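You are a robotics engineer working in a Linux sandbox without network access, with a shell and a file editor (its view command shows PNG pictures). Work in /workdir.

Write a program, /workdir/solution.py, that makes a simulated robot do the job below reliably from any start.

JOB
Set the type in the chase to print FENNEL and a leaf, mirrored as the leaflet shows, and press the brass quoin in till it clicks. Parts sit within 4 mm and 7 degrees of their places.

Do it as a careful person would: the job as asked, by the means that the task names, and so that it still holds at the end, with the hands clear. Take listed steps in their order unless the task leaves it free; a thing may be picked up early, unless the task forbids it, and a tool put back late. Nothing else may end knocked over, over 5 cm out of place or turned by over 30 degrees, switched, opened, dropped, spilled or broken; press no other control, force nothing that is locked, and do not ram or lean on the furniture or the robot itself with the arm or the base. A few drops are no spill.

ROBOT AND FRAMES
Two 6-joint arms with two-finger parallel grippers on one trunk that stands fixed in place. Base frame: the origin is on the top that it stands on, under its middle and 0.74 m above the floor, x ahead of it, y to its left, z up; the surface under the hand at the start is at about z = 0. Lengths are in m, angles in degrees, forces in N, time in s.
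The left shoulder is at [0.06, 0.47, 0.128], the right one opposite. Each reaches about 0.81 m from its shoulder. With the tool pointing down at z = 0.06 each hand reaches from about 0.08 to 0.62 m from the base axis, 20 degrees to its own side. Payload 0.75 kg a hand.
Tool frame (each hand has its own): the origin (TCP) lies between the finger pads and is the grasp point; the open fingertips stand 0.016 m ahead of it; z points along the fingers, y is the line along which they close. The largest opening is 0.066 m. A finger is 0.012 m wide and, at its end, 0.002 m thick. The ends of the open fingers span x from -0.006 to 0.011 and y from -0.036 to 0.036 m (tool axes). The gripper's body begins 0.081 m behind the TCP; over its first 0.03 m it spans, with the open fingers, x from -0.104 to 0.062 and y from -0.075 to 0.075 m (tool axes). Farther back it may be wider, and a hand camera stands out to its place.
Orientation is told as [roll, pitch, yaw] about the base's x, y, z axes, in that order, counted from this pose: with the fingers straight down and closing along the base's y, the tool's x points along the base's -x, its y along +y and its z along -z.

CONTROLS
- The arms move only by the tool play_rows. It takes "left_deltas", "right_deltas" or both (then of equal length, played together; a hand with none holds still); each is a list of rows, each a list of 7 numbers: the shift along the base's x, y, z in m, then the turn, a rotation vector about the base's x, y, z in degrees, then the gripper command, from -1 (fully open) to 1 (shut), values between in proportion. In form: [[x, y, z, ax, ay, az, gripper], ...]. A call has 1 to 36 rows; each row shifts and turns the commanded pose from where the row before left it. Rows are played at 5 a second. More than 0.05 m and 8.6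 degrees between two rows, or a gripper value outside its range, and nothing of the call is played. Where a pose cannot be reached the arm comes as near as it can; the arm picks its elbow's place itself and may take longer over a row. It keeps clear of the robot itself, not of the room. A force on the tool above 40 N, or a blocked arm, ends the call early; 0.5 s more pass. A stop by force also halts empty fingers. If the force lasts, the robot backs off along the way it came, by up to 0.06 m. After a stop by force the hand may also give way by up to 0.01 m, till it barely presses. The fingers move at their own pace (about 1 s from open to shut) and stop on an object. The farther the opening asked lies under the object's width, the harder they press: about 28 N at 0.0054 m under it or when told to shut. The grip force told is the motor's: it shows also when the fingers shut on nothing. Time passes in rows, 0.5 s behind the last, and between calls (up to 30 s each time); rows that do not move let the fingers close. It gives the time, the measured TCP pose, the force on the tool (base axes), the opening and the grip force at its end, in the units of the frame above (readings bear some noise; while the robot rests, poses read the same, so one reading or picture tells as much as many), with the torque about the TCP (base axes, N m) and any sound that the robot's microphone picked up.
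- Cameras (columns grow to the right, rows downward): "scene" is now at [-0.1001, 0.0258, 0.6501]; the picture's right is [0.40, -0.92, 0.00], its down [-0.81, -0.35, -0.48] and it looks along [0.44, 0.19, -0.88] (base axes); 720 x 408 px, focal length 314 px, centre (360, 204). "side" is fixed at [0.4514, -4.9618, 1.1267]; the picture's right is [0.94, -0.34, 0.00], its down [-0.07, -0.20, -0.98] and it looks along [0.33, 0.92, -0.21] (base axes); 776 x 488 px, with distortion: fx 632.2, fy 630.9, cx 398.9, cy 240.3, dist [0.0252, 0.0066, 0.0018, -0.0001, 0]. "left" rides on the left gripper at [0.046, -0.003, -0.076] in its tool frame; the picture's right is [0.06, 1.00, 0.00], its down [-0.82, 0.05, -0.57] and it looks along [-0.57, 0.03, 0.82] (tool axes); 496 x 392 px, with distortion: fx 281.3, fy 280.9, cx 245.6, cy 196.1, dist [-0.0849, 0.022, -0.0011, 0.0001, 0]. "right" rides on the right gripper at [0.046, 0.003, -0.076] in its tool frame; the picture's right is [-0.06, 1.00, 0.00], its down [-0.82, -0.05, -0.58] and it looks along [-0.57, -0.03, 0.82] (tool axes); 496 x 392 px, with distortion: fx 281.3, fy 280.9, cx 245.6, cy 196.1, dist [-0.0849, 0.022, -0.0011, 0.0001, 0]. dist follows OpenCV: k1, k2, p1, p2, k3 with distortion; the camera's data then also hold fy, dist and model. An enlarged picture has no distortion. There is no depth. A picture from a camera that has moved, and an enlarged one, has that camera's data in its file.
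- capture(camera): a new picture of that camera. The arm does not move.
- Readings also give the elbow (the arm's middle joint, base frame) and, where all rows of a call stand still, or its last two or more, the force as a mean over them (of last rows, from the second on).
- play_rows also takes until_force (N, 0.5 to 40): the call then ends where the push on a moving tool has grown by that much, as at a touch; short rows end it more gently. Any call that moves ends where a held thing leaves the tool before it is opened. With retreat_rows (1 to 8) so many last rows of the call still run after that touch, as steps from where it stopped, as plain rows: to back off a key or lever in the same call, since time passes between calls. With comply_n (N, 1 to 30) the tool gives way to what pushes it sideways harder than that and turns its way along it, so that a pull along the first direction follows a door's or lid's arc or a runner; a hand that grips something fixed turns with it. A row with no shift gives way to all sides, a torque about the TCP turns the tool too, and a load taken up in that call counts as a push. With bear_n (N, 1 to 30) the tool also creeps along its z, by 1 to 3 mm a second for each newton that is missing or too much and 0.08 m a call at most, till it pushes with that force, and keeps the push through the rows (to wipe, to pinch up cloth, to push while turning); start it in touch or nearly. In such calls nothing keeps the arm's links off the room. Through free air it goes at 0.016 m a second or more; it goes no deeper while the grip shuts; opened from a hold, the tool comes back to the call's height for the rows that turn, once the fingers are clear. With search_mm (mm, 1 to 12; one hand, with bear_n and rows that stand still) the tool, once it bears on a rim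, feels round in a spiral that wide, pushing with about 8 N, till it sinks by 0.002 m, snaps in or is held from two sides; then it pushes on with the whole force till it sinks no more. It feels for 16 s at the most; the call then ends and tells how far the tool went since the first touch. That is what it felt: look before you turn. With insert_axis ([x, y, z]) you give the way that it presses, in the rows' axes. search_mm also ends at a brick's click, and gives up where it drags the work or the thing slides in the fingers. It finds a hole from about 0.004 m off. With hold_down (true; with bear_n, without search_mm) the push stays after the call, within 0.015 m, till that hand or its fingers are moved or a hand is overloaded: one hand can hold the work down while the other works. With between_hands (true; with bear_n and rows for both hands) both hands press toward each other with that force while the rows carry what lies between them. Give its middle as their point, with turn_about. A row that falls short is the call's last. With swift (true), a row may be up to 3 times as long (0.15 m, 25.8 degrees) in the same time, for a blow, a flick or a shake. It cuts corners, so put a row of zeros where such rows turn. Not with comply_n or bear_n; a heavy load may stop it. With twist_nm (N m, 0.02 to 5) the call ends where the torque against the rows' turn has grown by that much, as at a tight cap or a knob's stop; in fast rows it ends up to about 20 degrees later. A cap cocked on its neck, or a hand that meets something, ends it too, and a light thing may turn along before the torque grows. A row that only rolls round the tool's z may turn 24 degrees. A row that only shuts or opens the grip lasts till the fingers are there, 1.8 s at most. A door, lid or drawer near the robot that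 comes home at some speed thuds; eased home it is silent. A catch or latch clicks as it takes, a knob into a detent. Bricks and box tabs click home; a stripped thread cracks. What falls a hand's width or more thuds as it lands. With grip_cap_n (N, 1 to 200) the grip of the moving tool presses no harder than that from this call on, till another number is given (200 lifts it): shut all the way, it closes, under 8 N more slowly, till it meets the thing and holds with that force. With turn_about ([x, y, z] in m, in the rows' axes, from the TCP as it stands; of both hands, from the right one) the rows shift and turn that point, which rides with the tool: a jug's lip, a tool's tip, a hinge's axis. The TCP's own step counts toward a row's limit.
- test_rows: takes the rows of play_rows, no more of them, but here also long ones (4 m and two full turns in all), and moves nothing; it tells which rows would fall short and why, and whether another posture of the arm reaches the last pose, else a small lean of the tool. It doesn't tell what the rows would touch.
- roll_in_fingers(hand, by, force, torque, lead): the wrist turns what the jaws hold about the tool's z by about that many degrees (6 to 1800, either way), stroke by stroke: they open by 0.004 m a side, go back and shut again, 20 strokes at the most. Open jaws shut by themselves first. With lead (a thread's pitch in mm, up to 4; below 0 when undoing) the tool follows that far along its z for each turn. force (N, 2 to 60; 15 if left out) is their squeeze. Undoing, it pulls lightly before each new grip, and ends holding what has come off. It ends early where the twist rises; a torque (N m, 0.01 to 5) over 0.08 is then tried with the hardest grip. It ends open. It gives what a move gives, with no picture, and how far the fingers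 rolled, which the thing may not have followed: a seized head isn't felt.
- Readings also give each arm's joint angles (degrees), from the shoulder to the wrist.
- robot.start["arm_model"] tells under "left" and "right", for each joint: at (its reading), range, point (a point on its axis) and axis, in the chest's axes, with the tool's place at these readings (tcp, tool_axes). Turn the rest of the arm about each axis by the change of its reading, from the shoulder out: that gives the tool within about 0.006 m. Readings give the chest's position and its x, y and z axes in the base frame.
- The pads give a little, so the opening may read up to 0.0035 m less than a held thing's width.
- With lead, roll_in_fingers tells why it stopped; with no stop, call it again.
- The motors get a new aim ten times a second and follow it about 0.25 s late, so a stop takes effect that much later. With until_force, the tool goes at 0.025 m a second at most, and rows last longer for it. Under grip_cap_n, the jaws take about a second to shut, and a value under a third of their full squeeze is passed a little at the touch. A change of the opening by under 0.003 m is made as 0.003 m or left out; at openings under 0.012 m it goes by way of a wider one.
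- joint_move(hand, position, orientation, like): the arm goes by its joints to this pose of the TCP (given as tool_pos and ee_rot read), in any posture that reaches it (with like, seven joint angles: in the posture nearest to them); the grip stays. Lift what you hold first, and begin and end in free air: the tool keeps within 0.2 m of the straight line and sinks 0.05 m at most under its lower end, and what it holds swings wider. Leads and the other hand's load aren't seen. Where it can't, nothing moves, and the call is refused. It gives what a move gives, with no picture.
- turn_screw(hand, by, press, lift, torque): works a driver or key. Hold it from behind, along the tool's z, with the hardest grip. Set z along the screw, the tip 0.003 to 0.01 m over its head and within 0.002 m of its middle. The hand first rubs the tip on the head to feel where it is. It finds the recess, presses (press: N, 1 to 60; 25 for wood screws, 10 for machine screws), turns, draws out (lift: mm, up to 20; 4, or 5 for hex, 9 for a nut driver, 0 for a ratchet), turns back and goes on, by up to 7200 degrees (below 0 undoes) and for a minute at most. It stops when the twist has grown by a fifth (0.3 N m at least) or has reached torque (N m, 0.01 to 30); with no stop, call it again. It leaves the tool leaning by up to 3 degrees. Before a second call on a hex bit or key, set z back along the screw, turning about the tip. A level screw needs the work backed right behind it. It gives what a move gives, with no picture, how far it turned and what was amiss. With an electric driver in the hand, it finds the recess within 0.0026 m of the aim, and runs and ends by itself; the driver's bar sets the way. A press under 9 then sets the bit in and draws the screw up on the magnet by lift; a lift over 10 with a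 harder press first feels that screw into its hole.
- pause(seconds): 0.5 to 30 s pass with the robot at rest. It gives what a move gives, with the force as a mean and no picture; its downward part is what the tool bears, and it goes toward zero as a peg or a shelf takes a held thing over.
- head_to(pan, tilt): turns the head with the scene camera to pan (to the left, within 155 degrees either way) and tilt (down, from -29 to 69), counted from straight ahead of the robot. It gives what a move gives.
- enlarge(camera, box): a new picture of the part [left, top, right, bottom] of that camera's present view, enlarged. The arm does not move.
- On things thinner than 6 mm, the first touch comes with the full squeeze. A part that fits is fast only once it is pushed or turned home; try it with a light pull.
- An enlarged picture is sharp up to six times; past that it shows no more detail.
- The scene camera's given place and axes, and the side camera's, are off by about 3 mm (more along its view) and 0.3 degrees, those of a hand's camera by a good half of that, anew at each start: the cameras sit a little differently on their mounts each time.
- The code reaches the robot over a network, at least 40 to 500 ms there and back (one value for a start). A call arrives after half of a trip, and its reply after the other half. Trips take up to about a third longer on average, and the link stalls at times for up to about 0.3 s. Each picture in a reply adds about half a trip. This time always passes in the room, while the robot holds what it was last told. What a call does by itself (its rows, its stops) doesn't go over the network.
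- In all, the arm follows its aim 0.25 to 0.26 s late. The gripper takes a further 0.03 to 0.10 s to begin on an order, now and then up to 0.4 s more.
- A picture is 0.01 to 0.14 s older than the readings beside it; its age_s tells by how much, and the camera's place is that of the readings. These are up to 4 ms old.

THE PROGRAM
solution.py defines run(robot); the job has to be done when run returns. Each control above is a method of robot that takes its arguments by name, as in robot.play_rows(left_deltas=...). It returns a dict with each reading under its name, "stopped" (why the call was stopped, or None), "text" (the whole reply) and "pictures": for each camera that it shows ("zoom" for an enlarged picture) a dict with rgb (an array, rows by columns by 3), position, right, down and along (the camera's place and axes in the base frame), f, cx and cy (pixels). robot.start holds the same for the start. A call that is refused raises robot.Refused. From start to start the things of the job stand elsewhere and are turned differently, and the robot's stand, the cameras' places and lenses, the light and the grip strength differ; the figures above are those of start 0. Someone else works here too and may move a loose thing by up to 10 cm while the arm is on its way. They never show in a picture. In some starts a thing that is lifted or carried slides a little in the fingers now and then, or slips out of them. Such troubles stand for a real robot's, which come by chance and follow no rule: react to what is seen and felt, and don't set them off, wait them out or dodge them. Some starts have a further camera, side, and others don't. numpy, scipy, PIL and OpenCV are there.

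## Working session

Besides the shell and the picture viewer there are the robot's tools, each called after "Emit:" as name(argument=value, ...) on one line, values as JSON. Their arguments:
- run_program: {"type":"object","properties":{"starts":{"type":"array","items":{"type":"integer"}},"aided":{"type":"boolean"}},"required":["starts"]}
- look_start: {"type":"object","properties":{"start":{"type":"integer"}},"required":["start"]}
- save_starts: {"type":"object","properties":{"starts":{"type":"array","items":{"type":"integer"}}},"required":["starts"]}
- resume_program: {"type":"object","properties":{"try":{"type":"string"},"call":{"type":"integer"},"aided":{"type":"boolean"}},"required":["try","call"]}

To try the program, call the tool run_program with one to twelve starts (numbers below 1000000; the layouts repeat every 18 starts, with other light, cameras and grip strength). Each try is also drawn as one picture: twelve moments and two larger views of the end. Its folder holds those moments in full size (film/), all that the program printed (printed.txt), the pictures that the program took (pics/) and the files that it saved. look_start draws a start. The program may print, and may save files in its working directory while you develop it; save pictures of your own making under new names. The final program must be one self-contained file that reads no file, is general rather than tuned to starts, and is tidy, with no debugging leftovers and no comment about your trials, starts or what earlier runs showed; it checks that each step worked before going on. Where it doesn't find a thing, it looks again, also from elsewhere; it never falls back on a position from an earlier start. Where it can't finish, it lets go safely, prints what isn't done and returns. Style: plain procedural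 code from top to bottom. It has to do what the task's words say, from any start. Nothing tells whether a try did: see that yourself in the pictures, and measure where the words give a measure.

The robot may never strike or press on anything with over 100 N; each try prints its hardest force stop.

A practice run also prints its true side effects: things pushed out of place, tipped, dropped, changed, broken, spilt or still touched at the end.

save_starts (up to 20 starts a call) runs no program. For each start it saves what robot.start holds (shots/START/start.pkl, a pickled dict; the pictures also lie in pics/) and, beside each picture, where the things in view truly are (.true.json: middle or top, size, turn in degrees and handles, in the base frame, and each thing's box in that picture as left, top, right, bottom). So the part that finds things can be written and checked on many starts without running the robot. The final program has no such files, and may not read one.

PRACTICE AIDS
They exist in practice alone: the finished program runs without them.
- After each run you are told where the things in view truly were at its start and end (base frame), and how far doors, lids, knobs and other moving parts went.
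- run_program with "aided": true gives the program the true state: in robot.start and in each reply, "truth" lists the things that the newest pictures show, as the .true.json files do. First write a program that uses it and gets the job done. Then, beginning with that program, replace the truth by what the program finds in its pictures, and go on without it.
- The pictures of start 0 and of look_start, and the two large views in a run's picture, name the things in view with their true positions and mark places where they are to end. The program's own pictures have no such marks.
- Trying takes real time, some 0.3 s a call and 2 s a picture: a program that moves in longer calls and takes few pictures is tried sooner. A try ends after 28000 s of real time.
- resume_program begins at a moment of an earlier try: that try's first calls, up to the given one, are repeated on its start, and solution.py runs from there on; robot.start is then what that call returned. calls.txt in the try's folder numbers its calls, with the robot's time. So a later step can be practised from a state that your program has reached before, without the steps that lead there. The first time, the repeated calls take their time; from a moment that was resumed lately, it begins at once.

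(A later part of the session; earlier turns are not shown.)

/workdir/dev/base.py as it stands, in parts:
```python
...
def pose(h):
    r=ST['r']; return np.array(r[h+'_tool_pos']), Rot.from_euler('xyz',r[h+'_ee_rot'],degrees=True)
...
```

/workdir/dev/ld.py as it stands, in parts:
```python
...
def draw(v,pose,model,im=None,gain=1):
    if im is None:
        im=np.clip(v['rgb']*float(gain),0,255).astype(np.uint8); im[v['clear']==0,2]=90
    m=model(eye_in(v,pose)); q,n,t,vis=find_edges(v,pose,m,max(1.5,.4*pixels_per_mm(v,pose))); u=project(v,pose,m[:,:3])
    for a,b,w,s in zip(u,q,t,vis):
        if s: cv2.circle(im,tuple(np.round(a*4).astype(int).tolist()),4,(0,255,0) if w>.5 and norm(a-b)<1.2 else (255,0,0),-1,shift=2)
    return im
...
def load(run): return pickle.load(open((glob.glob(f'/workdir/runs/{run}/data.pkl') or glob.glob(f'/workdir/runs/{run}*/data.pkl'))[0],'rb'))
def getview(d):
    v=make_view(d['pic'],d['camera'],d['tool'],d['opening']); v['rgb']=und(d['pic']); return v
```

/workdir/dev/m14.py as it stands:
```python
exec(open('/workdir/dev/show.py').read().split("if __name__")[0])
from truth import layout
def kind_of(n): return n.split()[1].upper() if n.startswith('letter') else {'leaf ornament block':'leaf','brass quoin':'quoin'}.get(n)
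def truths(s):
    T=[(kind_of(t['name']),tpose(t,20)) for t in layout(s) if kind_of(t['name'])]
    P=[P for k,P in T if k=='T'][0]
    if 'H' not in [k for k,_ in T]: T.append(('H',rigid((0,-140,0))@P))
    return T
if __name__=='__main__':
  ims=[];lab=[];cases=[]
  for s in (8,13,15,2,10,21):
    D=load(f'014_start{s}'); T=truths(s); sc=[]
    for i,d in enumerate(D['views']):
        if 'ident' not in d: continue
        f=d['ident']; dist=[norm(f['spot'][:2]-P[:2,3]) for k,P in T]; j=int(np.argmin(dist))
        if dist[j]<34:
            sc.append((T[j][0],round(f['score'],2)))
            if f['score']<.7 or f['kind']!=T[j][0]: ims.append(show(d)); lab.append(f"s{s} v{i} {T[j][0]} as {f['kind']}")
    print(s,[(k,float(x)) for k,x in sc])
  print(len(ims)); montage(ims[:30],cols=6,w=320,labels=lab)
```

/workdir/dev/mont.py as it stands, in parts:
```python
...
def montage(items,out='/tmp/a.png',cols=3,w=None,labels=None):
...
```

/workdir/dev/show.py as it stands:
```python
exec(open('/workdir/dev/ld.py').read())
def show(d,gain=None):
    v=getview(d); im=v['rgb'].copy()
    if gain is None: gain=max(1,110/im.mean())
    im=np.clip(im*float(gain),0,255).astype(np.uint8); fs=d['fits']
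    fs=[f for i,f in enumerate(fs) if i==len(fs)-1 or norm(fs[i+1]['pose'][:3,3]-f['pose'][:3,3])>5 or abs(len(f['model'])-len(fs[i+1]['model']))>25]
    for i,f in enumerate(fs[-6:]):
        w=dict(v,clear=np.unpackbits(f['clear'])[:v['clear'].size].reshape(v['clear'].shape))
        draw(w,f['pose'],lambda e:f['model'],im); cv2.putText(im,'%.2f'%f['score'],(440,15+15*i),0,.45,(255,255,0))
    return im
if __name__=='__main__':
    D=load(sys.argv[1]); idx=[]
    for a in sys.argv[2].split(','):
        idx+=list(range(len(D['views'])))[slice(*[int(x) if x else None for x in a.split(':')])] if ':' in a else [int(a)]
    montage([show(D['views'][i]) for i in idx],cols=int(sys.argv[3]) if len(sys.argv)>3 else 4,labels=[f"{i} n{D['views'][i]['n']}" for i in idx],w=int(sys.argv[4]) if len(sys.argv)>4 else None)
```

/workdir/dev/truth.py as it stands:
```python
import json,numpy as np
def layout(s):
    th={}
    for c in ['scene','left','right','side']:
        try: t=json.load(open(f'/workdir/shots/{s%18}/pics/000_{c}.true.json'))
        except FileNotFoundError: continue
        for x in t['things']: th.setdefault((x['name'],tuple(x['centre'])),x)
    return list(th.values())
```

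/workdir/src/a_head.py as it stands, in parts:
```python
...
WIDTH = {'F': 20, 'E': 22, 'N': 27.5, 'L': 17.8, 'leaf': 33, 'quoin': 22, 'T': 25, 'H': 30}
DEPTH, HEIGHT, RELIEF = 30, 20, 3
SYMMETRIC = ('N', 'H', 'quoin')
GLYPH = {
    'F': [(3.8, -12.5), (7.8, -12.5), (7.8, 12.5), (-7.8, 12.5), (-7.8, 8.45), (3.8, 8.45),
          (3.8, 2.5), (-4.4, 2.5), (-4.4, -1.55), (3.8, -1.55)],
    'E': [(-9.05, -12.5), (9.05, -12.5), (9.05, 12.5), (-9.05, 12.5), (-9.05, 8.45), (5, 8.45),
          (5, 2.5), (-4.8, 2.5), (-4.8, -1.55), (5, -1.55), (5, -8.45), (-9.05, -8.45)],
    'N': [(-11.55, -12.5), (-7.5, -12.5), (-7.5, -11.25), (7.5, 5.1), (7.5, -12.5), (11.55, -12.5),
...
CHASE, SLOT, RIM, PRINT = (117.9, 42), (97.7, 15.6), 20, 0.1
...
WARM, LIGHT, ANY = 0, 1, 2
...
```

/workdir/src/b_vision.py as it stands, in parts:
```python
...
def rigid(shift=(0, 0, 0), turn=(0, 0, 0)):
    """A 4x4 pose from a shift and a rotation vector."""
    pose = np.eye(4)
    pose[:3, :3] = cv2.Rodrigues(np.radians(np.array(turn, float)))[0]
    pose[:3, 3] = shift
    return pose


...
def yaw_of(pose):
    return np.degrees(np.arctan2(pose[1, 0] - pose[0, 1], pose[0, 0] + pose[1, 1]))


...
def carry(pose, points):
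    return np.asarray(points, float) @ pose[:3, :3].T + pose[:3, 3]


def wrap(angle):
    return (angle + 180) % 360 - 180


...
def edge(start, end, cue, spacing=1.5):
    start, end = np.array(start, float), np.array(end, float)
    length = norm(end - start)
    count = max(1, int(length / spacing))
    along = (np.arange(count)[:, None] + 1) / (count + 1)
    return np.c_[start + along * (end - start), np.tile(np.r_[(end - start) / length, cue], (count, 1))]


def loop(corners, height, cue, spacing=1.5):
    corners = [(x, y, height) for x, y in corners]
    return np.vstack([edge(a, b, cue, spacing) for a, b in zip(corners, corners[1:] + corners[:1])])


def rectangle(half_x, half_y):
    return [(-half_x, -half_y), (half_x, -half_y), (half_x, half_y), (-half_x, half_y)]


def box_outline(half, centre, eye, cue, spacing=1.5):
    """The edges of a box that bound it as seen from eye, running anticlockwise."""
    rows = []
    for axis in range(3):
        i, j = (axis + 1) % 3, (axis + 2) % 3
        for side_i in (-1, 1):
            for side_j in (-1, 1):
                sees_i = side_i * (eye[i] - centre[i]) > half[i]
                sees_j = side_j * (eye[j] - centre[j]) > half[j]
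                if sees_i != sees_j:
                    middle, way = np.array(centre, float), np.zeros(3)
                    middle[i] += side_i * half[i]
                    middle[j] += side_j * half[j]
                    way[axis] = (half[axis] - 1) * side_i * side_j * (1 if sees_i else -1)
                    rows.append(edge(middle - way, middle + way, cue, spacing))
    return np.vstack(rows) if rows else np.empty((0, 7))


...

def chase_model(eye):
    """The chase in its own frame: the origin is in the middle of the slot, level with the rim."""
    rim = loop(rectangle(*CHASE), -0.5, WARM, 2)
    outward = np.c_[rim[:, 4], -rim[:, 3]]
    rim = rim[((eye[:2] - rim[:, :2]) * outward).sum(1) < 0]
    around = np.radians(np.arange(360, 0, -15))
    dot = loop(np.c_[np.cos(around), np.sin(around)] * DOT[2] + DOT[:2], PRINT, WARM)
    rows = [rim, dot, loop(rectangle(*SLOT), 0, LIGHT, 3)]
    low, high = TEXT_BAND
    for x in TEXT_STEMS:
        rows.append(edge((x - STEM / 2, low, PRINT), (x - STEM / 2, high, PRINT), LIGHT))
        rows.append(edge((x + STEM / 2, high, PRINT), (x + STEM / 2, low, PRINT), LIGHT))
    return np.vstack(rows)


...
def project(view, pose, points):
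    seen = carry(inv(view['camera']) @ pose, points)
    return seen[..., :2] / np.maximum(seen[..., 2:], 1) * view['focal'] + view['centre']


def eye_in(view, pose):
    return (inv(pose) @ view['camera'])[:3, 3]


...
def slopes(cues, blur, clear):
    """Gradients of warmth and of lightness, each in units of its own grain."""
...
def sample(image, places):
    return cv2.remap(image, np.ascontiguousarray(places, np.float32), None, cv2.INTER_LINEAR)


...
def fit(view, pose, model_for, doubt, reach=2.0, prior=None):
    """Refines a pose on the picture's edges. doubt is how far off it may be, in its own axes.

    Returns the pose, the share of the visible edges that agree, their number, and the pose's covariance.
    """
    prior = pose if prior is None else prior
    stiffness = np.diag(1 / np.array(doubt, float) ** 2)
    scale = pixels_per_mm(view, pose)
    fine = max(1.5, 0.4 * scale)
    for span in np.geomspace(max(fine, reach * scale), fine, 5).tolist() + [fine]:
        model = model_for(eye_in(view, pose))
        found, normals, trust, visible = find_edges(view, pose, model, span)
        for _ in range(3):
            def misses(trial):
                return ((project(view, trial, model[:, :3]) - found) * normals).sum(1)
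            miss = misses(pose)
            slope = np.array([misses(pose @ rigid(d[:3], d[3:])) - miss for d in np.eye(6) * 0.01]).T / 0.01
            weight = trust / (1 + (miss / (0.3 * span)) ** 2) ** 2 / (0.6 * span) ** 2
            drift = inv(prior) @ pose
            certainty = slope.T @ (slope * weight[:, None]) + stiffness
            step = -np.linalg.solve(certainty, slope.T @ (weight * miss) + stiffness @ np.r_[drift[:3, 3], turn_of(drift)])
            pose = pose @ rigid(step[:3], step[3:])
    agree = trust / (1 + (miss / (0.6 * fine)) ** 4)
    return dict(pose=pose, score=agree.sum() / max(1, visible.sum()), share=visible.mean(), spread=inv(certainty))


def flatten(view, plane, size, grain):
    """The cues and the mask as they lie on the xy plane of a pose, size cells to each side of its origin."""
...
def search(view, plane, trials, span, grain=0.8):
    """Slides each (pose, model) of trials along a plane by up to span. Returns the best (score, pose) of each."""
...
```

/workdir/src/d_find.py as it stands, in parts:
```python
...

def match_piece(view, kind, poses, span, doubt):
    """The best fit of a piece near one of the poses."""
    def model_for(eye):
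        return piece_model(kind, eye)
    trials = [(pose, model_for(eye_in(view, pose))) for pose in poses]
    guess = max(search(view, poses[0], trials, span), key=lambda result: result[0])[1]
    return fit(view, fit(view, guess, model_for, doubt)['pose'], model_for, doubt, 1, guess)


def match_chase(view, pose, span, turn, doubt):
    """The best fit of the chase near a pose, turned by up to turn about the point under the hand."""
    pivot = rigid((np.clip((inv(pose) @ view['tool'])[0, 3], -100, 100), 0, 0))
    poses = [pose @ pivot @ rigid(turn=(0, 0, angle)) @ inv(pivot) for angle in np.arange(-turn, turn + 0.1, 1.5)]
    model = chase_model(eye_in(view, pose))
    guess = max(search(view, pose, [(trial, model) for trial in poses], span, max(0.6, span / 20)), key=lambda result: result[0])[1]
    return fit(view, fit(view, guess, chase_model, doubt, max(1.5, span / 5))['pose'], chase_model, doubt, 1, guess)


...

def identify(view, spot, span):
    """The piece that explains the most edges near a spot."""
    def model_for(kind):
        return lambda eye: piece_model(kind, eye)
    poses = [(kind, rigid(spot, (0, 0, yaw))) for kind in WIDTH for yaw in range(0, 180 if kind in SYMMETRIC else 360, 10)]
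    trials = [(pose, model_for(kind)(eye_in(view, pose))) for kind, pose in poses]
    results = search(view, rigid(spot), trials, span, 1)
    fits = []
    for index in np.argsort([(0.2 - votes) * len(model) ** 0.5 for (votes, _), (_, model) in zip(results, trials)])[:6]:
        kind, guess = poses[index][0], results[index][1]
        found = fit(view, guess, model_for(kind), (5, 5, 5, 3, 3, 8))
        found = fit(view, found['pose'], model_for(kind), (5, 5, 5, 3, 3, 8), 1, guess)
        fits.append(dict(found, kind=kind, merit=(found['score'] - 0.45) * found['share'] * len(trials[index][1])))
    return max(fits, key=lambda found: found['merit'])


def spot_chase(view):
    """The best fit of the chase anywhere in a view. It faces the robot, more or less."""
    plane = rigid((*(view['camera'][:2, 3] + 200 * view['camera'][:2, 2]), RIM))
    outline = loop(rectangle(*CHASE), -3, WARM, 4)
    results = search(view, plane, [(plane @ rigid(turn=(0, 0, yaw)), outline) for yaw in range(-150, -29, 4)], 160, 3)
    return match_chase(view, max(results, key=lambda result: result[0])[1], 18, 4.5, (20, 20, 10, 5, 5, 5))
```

View /tmp/a.png

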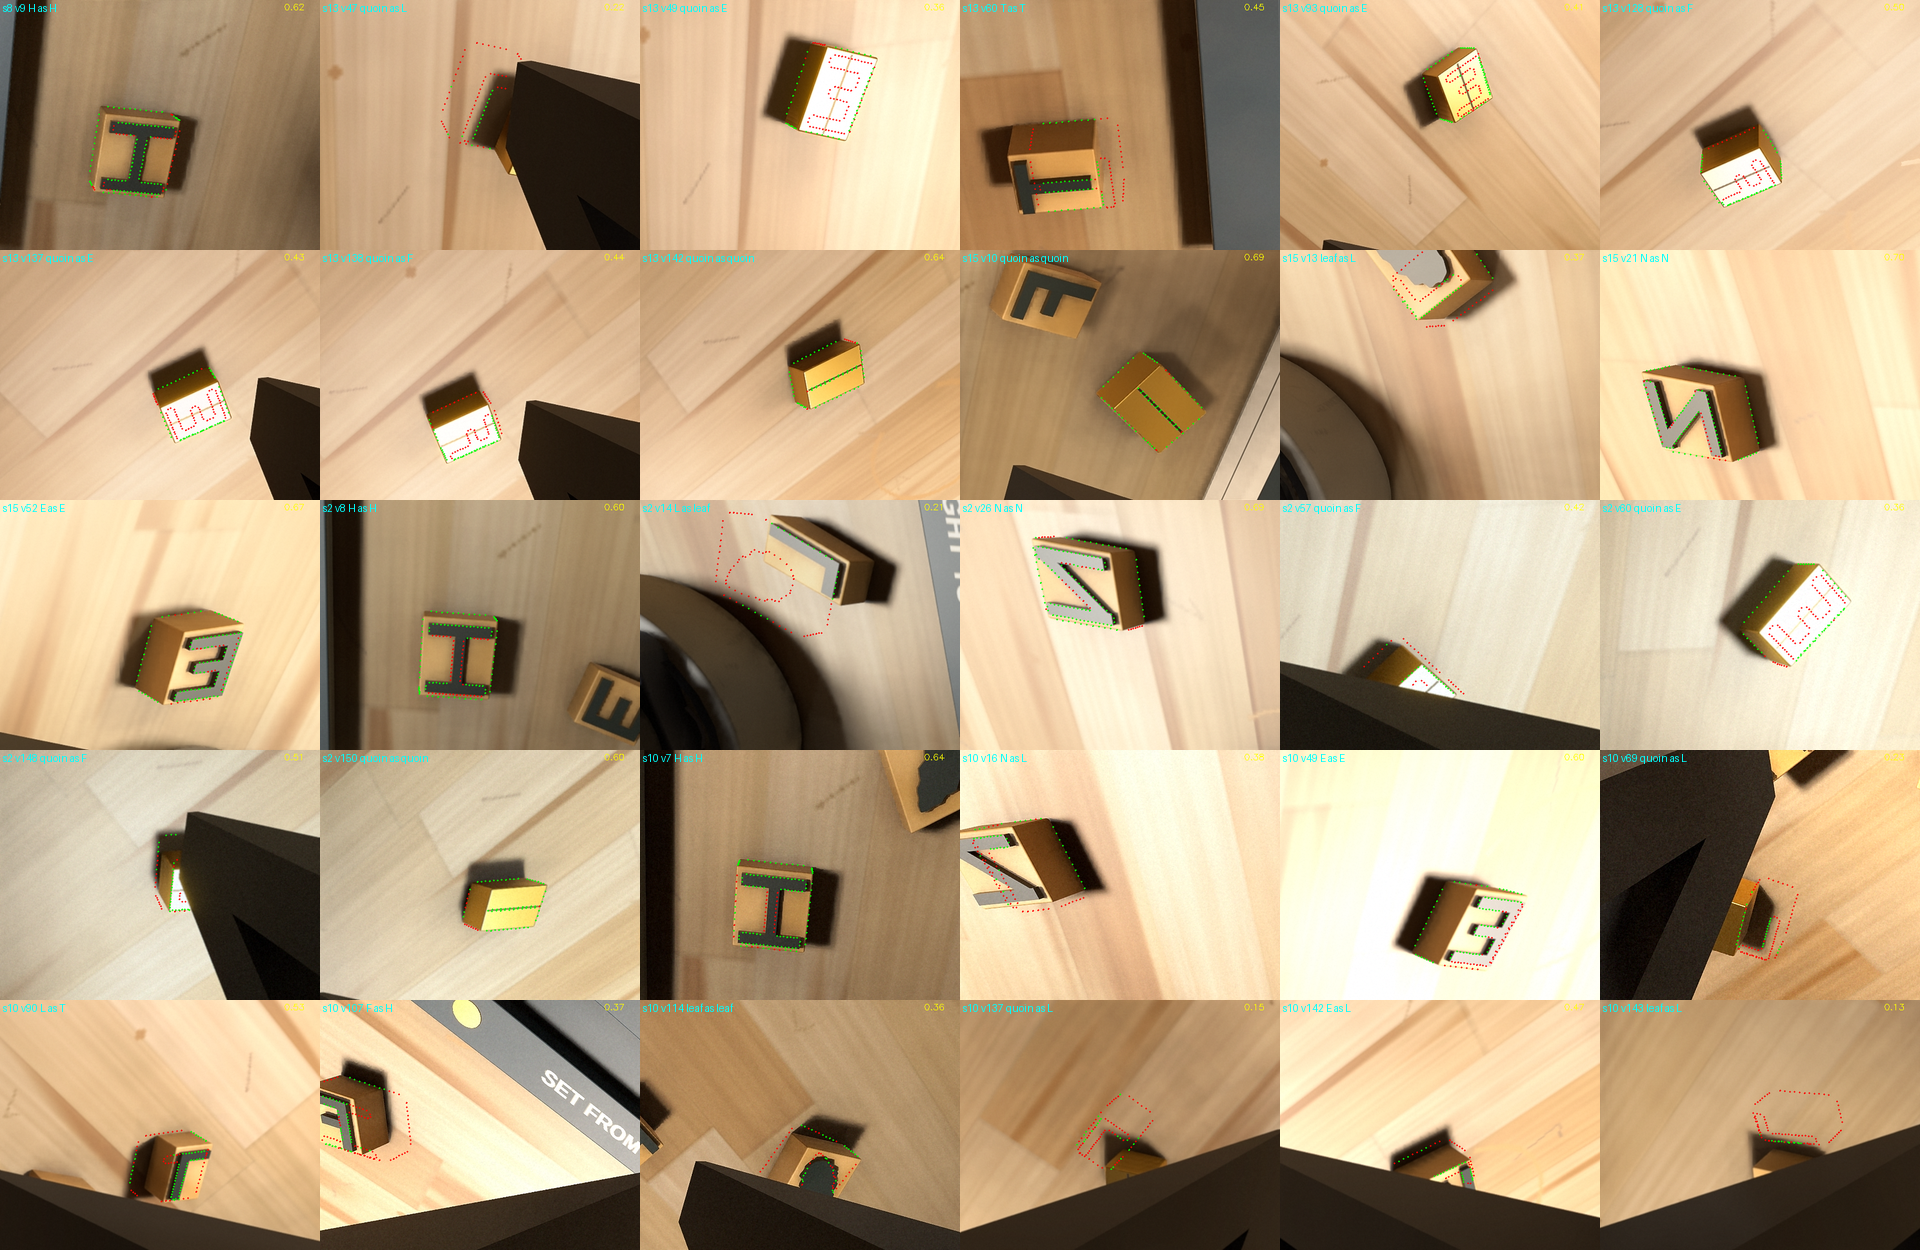

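```bash
cd /workdir && python3 - <<'E'
s=open('src/b_vision.py').read()
old=s[s.index('def box_outline('):s.index('def chase_model(')]
new='''def box_edges(half, centre, eye):
    """The edges of a box that bound it as seen from eye, and the edges of its top."""
    rows = []
    for axis in range(3):
        i, j = (axis + 1) % 3, (axis + 2) % 3
        for side_i in (-1, 1):
            for side_j in (-1, 1):
                middle, way = np.array(centre, float), np.zeros(3)
                middle[i] += side_i * half[i]
                middle[j] += side_j * half[j]
                way[axis] = half[axis] - 1
                sees_i = side_i * (eye[i] - centre[i]) > half[i]
                sees_j = side_j * (eye[j] - centre[j]) > half[j]
                if sees_i != sees_j or middle[2] > centre[2]:
                    rows.append(edge(middle - way, middle + way, ANY, 2.5))
    return np.vstack(rows)


def piece_model(kind, eye):
    """A piece in its own frame: the origin is in the middle of its shoulder, z is up."""
    body = box_edges(np.array([WIDTH[kind], DEPTH, HEIGHT]) / 2 - 0.15, (0, 0, -HEIGHT / 2), eye)
    if kind == 'quoin':
        return np.vstack([body] + [loop(rectangle(0.4, 14.1), 0, cue, 2.5) for cue in (ANY, LIGHT)])
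    return np.vstack([body, loop(GLYPH[kind], RELIEF, WARM)])


'''
open('src/b_vision.py','w').write(s.replace(old,new))
s=open('src/d_find.py').read()
a=s.index('def identify('); b=s.index('def spot_chase')
s=s[:a]+'''def identify(view, spot, span):
    """The piece that explains the most edges near a spot."""
    halves = [(kind, half) for kind in WIDTH for half in ((0,) if kind in SYMMETRIC else (0, 180))]
    poses = [(kind, rigid(spot, (0, 0, half + yaw))) for kind, half in halves for yaw in range(0, 180, 10)]
    results = search(view, rigid(spot), [(pose, piece_model(kind, eye_in(view, pose))) for kind, pose in poses], span, 1)
    fits = []
    for index, (kind, _) in enumerate(halves):
        guess = max(results[18 * index:18 * index + 18], key=lambda result: result[0])[1]
        found = fit_piece(view, kind, guess, (5, 5, 5, 3, 3, 8))
        fits.append(dict(found, kind=kind))
    return max(fits, key=lambda found: (found['score'] - 0.5) * found['seen'])


'''+s[b:]
old=s[s.index('def match_piece('):s.index('def match_chase(')]
new='''def fit_piece(view, kind, guess, doubt):
    def model_for(eye):
        return piece_model(kind, eye)
    return fit(view, fit(view, guess, model_for, doubt)['pose'], model_for, doubt, 1, guess)


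def match_piece(view, kind, pose, span, doubt):
    """The best fit of a piece near a pose."""
    trials = [(pose @ rigid(turn=(0, 0, yaw)), piece_model(kind, eye_in(view, pose))) for yaw in (-4, 0, 4)]
    return fit_piece(view, kind, max(search(view, pose, trials, span), key=lambda result: result[0])[1], doubt)


'''
s=s.replace(old,new)
open('src/d_find.py','w').write(s)
s=open('src/b_vision.py').read()
s=s.replace("share=visible.mean(), spread","seen=visible.sum(), share=visible.mean(), spread")
s=s.replace("Returns the pose, the share of the visible edges that agree, their number, and the pose's covariance.","Returns the pose, its covariance, how much of the model was seen, and as score the share of that which agrees.")
open('src/b_vision.py','w').write(s)
E
cat > dev/m15.py <<'E'
exec(open('/workdir/dev/m14.py').read().rsplit("if __name__",1)[0])
for s in map(int,sys.argv[1:]):
    D=load(f'014_start{s}'); T=truths(s); sc=[]; fp=[]; t0=time.time(); n=0
    for i,d in enumerate(D['views']):
        if 'ident' not in d: continue
        f=d['ident']; dist=[norm(f['spot'][:2]-P[:2,3]) for k,P in T]; j=int(np.argmin(dist))
        if dist[j]<34 or f['score']>.28:
            g=identify(getview(d),f['spot'],26); n+=1
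            e=wrap(yaw_of(g['pose'])-yaw_of(T[j][1])); e=wrap(2*e)/2 if g['kind'] in SYMMETRIC else e
            if dist[j]<40: sc.append('%s%s %.2f>%.2f%s'%(T[j][0],'' if g['kind']==T[j][0] and abs(e)<10 else '!'+g['kind'],f['score'],g['score'],'' if g['share']>.9 else '(%.1f)'%g['share']))
            else: fp.append(round(float(g['score']),2))
    print(s,' | '.join(sc),'FP',sorted(fp)[::-1][:5],'%.2f s'%((time.time()-t0)/n))
E
(python3 dev/m15.py 8 13 15 > /tmp/o1 &  python3 dev/m15.py 2 10 21 > /tmp/o2; wait; cat /tmp/o1 /tmp/o2)
cat > dev/m16.py <<'E'
exec(open('/workdir/dev/m14.py').read().rsplit("if __name__",1)[0])
def spots2(view,k,floor):
    size, grain = 200, 1.5
    plane = rigid((*(view['camera'][:2, 3] + 150 * view['camera'][:2, 2]), HEIGHT))
    cues, clear = flatten(view, plane, size, grain)
    if floor is None: field = slopes(cues, 1, clear).view(np.complex64)
    else:
        sm=cv2.GaussianBlur(cues,(0,0),1); field=((cv2.Sobel(sm,cv2.CV_32F,1,0)+1j*cv2.Sobel(sm,cv2.CV_32F,0,1))/8/np.array(floor)).astype(np.complex64)
    field=field* cv2.erode(clear, np.ones((5, 5)))[..., None]
    field = field ** 2 / (abs(field) ** 2 + k)
    total, real, imaginary = (cv2.GaussianBlur(part.sum(2), (0, 0), 6) for part in (abs(field), field.real, field.imag))
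    merit = (total - np.hypot(real, imaginary)) * clear
    rows, columns = np.nonzero((merit == cv2.dilate(merit, np.ones((25, 25)))) & (merit > 0.02))
    return carry(plane, np.c_[columns - size, rows - size, 0 * rows] * grain),merit[rows,columns]
V=[]
for s in (8,13,15,2,10,21):
    D=load(f'014_start{s}'); T=truths(s); C=rigid((-95,-70,0))@[P for k,P in T if k=='T'][0]
    V+=[(s,getview(d),T,C) for d in D['views'] if 'dist' in d['pic'] and d['tool'][2,3]>235 and abs(d['belief'][3])>0]
for k,floor in((16,None),(50,None),(1,(.04,.08)),(1,(.06,.15)),(1,(.1,.2))):
    tr=[];fa=[];off=[]
    for s,v,T,C in V:
        S,m=spots2(v,k,floor); best={}
        for p,x in zip(S,m):
            a=carry(inv(v['tool']),p)[0]; d=[norm(p[:2]-P[:2,3]) for _,P in T]; j=int(np.argmin(d))
            if not(-35<a<160 and p[0]<540) or (abs(carry(inv(C),p)[:2])-CHASE).max()<12 or norm(p[:2])<65 or norm(abs(p[:2])-(60,470))<105: continue
            if d[j]<36:
                if x>best.get(j,(0,))[0]: best[j]=(x,d[j])
            elif p[0]<400: fa.append(x)
        for j,(x,d) in best.items():
            if sample(v['clear'],project(v,T[j][1],np.array([[[x_,y_,0] for x_,y_ in rectangle(20,20)]]))).all(): tr.append((x,T[j][0],s)); off.append(d)
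    tr.sort(); print(k,floor,len(V),'true',len(tr),[(round(float(x),2),k_,s) for x,k_,s in tr[:4]],'med %.2f'%tr[len(tr)//2][0],'false above .7*min',sum(x>.7*tr[0][0] for x in fa),np.sort(fa)[::-1][[0,5,10,20,50]],'off',np.percentile(off,[50,90,100]))
E
python3 dev/m16.py
```

```text
8 L 0.72>0.74 | H 0.62>0.68 | quoin 0.88>0.95 | E 0.87>0.76 | T 0.80>0.85 | F 0.76>0.70 | N 0.90>0.83 | leaf 0.75>0.68 | N 0.82>0.81 | E 0.72>0.58 FP [0.41, 0.36, 0.33] 1.22 s
13 H 0.71>0.71 | E 0.82>0.80 | E 0.84>0.78 | T 0.90>0.90 | leaf 0.90>0.79 | N 0.72>0.74 | N 0.72>0.67 | F 0.80>0.76 | quoin!quoin 0.22>0.24(0.8) | quoin 0.36>0.48 | L 0.78>0.71 | T 0.45>0.89 | quoin 0.41>0.86 | quoin 0.50>0.85 | quoin!E 0.43>0.49 | quoin!T 0.44>0.44 | quoin 0.64>0.87 FP [0.41, 0.39, 0.38, 0.35, 0.34] 1.15 s
15 H 0.72>0.70 | F 0.78>0.79 | quoin 0.69>0.86 | leaf!L 0.37>0.36(0.8) | T 0.91>0.91 | leaf 0.83>0.75 | N 0.70>0.67 | N 0.82>0.83 | E 0.83>0.81 | L 0.80>0.79 | E 0.67>0.69 | T 0.35>0.89 | T 0.88>0.90 | F!quoin 0.33>0.34 FP [0.4, 0.39, 0.37, 0.3, 0.21] 1.39 s
2 H 0.60>0.62 | E 0.71>0.73 | L 0.65>0.67 | E 0.80>0.76 | L!quoin 0.21>0.21 | T 0.83>0.82 | F 0.70>0.66 | N 0.87>0.83 | N 0.69>0.62 | leaf 0.78>0.74(0.6) | leaf 0.90>0.79 | E 0.82>0.83 | quoin!T 0.42>0.48(0.4) | quoin 0.36>0.64 | quoin 0.43>0.83(0.9) | quoin!E 0.32>0.50(0.6) | quoin!quoin 0.51>0.37(0.3) | quoin 0.60>0.78 FP [0.63, 0.49, 0.42, 0.4, 0.38] 1.15 s
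10 H 0.64>0.67 | N 0.71>0.67 | quoin 0.89>0.90 | leaf 0.86>0.85 | T 0.83>0.78 | N 0.38>0.78(0.9) | F 0.74>0.70 | E 0.79>0.79 | E 0.60>0.59 | L 0.82>0.80 | quoin!leaf 0.23>0.51(0.4) | L 0.53>0.77 | F 0.37>0.88(0.8) | leaf 0.36>0.86(0.6) | quoin!leaf 0.15>0.09(0.7) | E 0.47>0.84(0.3) | leaf!T 0.13>0.29(0.3) | N 0.81>0.80 | E 0.67>0.69 FP [0.48, 0.47, 0.46, 0.44, 0.44] 1.02 s
21 H 0.65>0.66 | E 0.77>0.79 | quoin 0.91>0.87 | L 0.93>0.90(0.6) | leaf 0.77>0.75(0.9) | N 0.85>0.75 | T 0.82>0.84 | F 0.88>0.88 | N 0.85>0.85 | E 0.87>0.85 FP [0.32, 0.23] 0.49 s
16 None 114 true 172 [(0.62, 'T', 15), (0.64, 'quoin', 13), (0.67, 'quoin', 15), (0.68, 'quoin', 21)] med 1.01 false above .7*min 30 [1.14 0.98 0.72 0.53 0.32] off [16.11 27.22 35.48]
50 None 114 true 170 [(0.43, 'T', 15), (0.44, 'quoin', 21), (0.44, 'quoin', 8), (0.44, 'quoin', 15)] med 0.65 false above .7*min 19 [0.83 0.66 0.47 0.28 0.15] off [14.71 27.78 34.97]
1 (0.04, 0.08) 114 true 171 [(0.6, 'T', 15), (0.61, 'quoin', 13), (0.65, 'quoin', 15), (0.66, 'quoin', 21)] med 0.99 false above .7*min 30 [1.13 0.87 0.68 0.49 0.32] off [15.5  27.65 35.48]
1 (0.06, 0.15) 114 true 169 [(0.43, 'T', 15), (0.43, 'L', 15), (0.45, 'quoin', 21), (0.45, 'quoin', 15)] med 0.66 false above .7*min 18 [0.84 0.63 0.46 0.29 0.17] off [15.34 27.86 34.97]
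1 (0.1, 0.2) 114 true 171 [(0.23, 'E', 2), (0.24, 'L', 15), (0.26, 'T', 15), (0.28, 'E', 2)] med 0.43 false above .7*min 23 [0.61 0.39 0.3  0.17 0.1 ] off [14.83 28.72 34.97]
```

```bash
cd /workdir && cat > dev/m17.py <<'E'
exec(open('/workdir/dev/m14.py').read().rsplit("if __name__",1)[0])
ims=[];lab=[]
for s in (8,13,2,10):
    D=load(f'014_start{s}'); T=truths(s)
    for i,d in enumerate(D['views']):
        if 'ident' not in d: continue
        f=d['ident']; dist=[norm(f['spot'][:2]-P[:2,3]) for k,P in T]; j=int(np.argmin(dist))
        if dist[j]<34 or f['score']>.28:
            v=getview(d); g=identify(v,f['spot'],26)
            if g['share']>.9 and ((dist[j]<40 and .4<g['score']<.66) or (dist[j]>=40 and g['score']>.47)):
                ims.append(draw(v,g['pose'],lambda e:piece_model(g['kind'],e))); lab.append('s%d v%d %s %.2f'%(s,i,g['kind'],g['score']))
montage(ims[:12],cols=4,labels=lab)
E
python3 dev/m17.py
```

```text
(no output)
```

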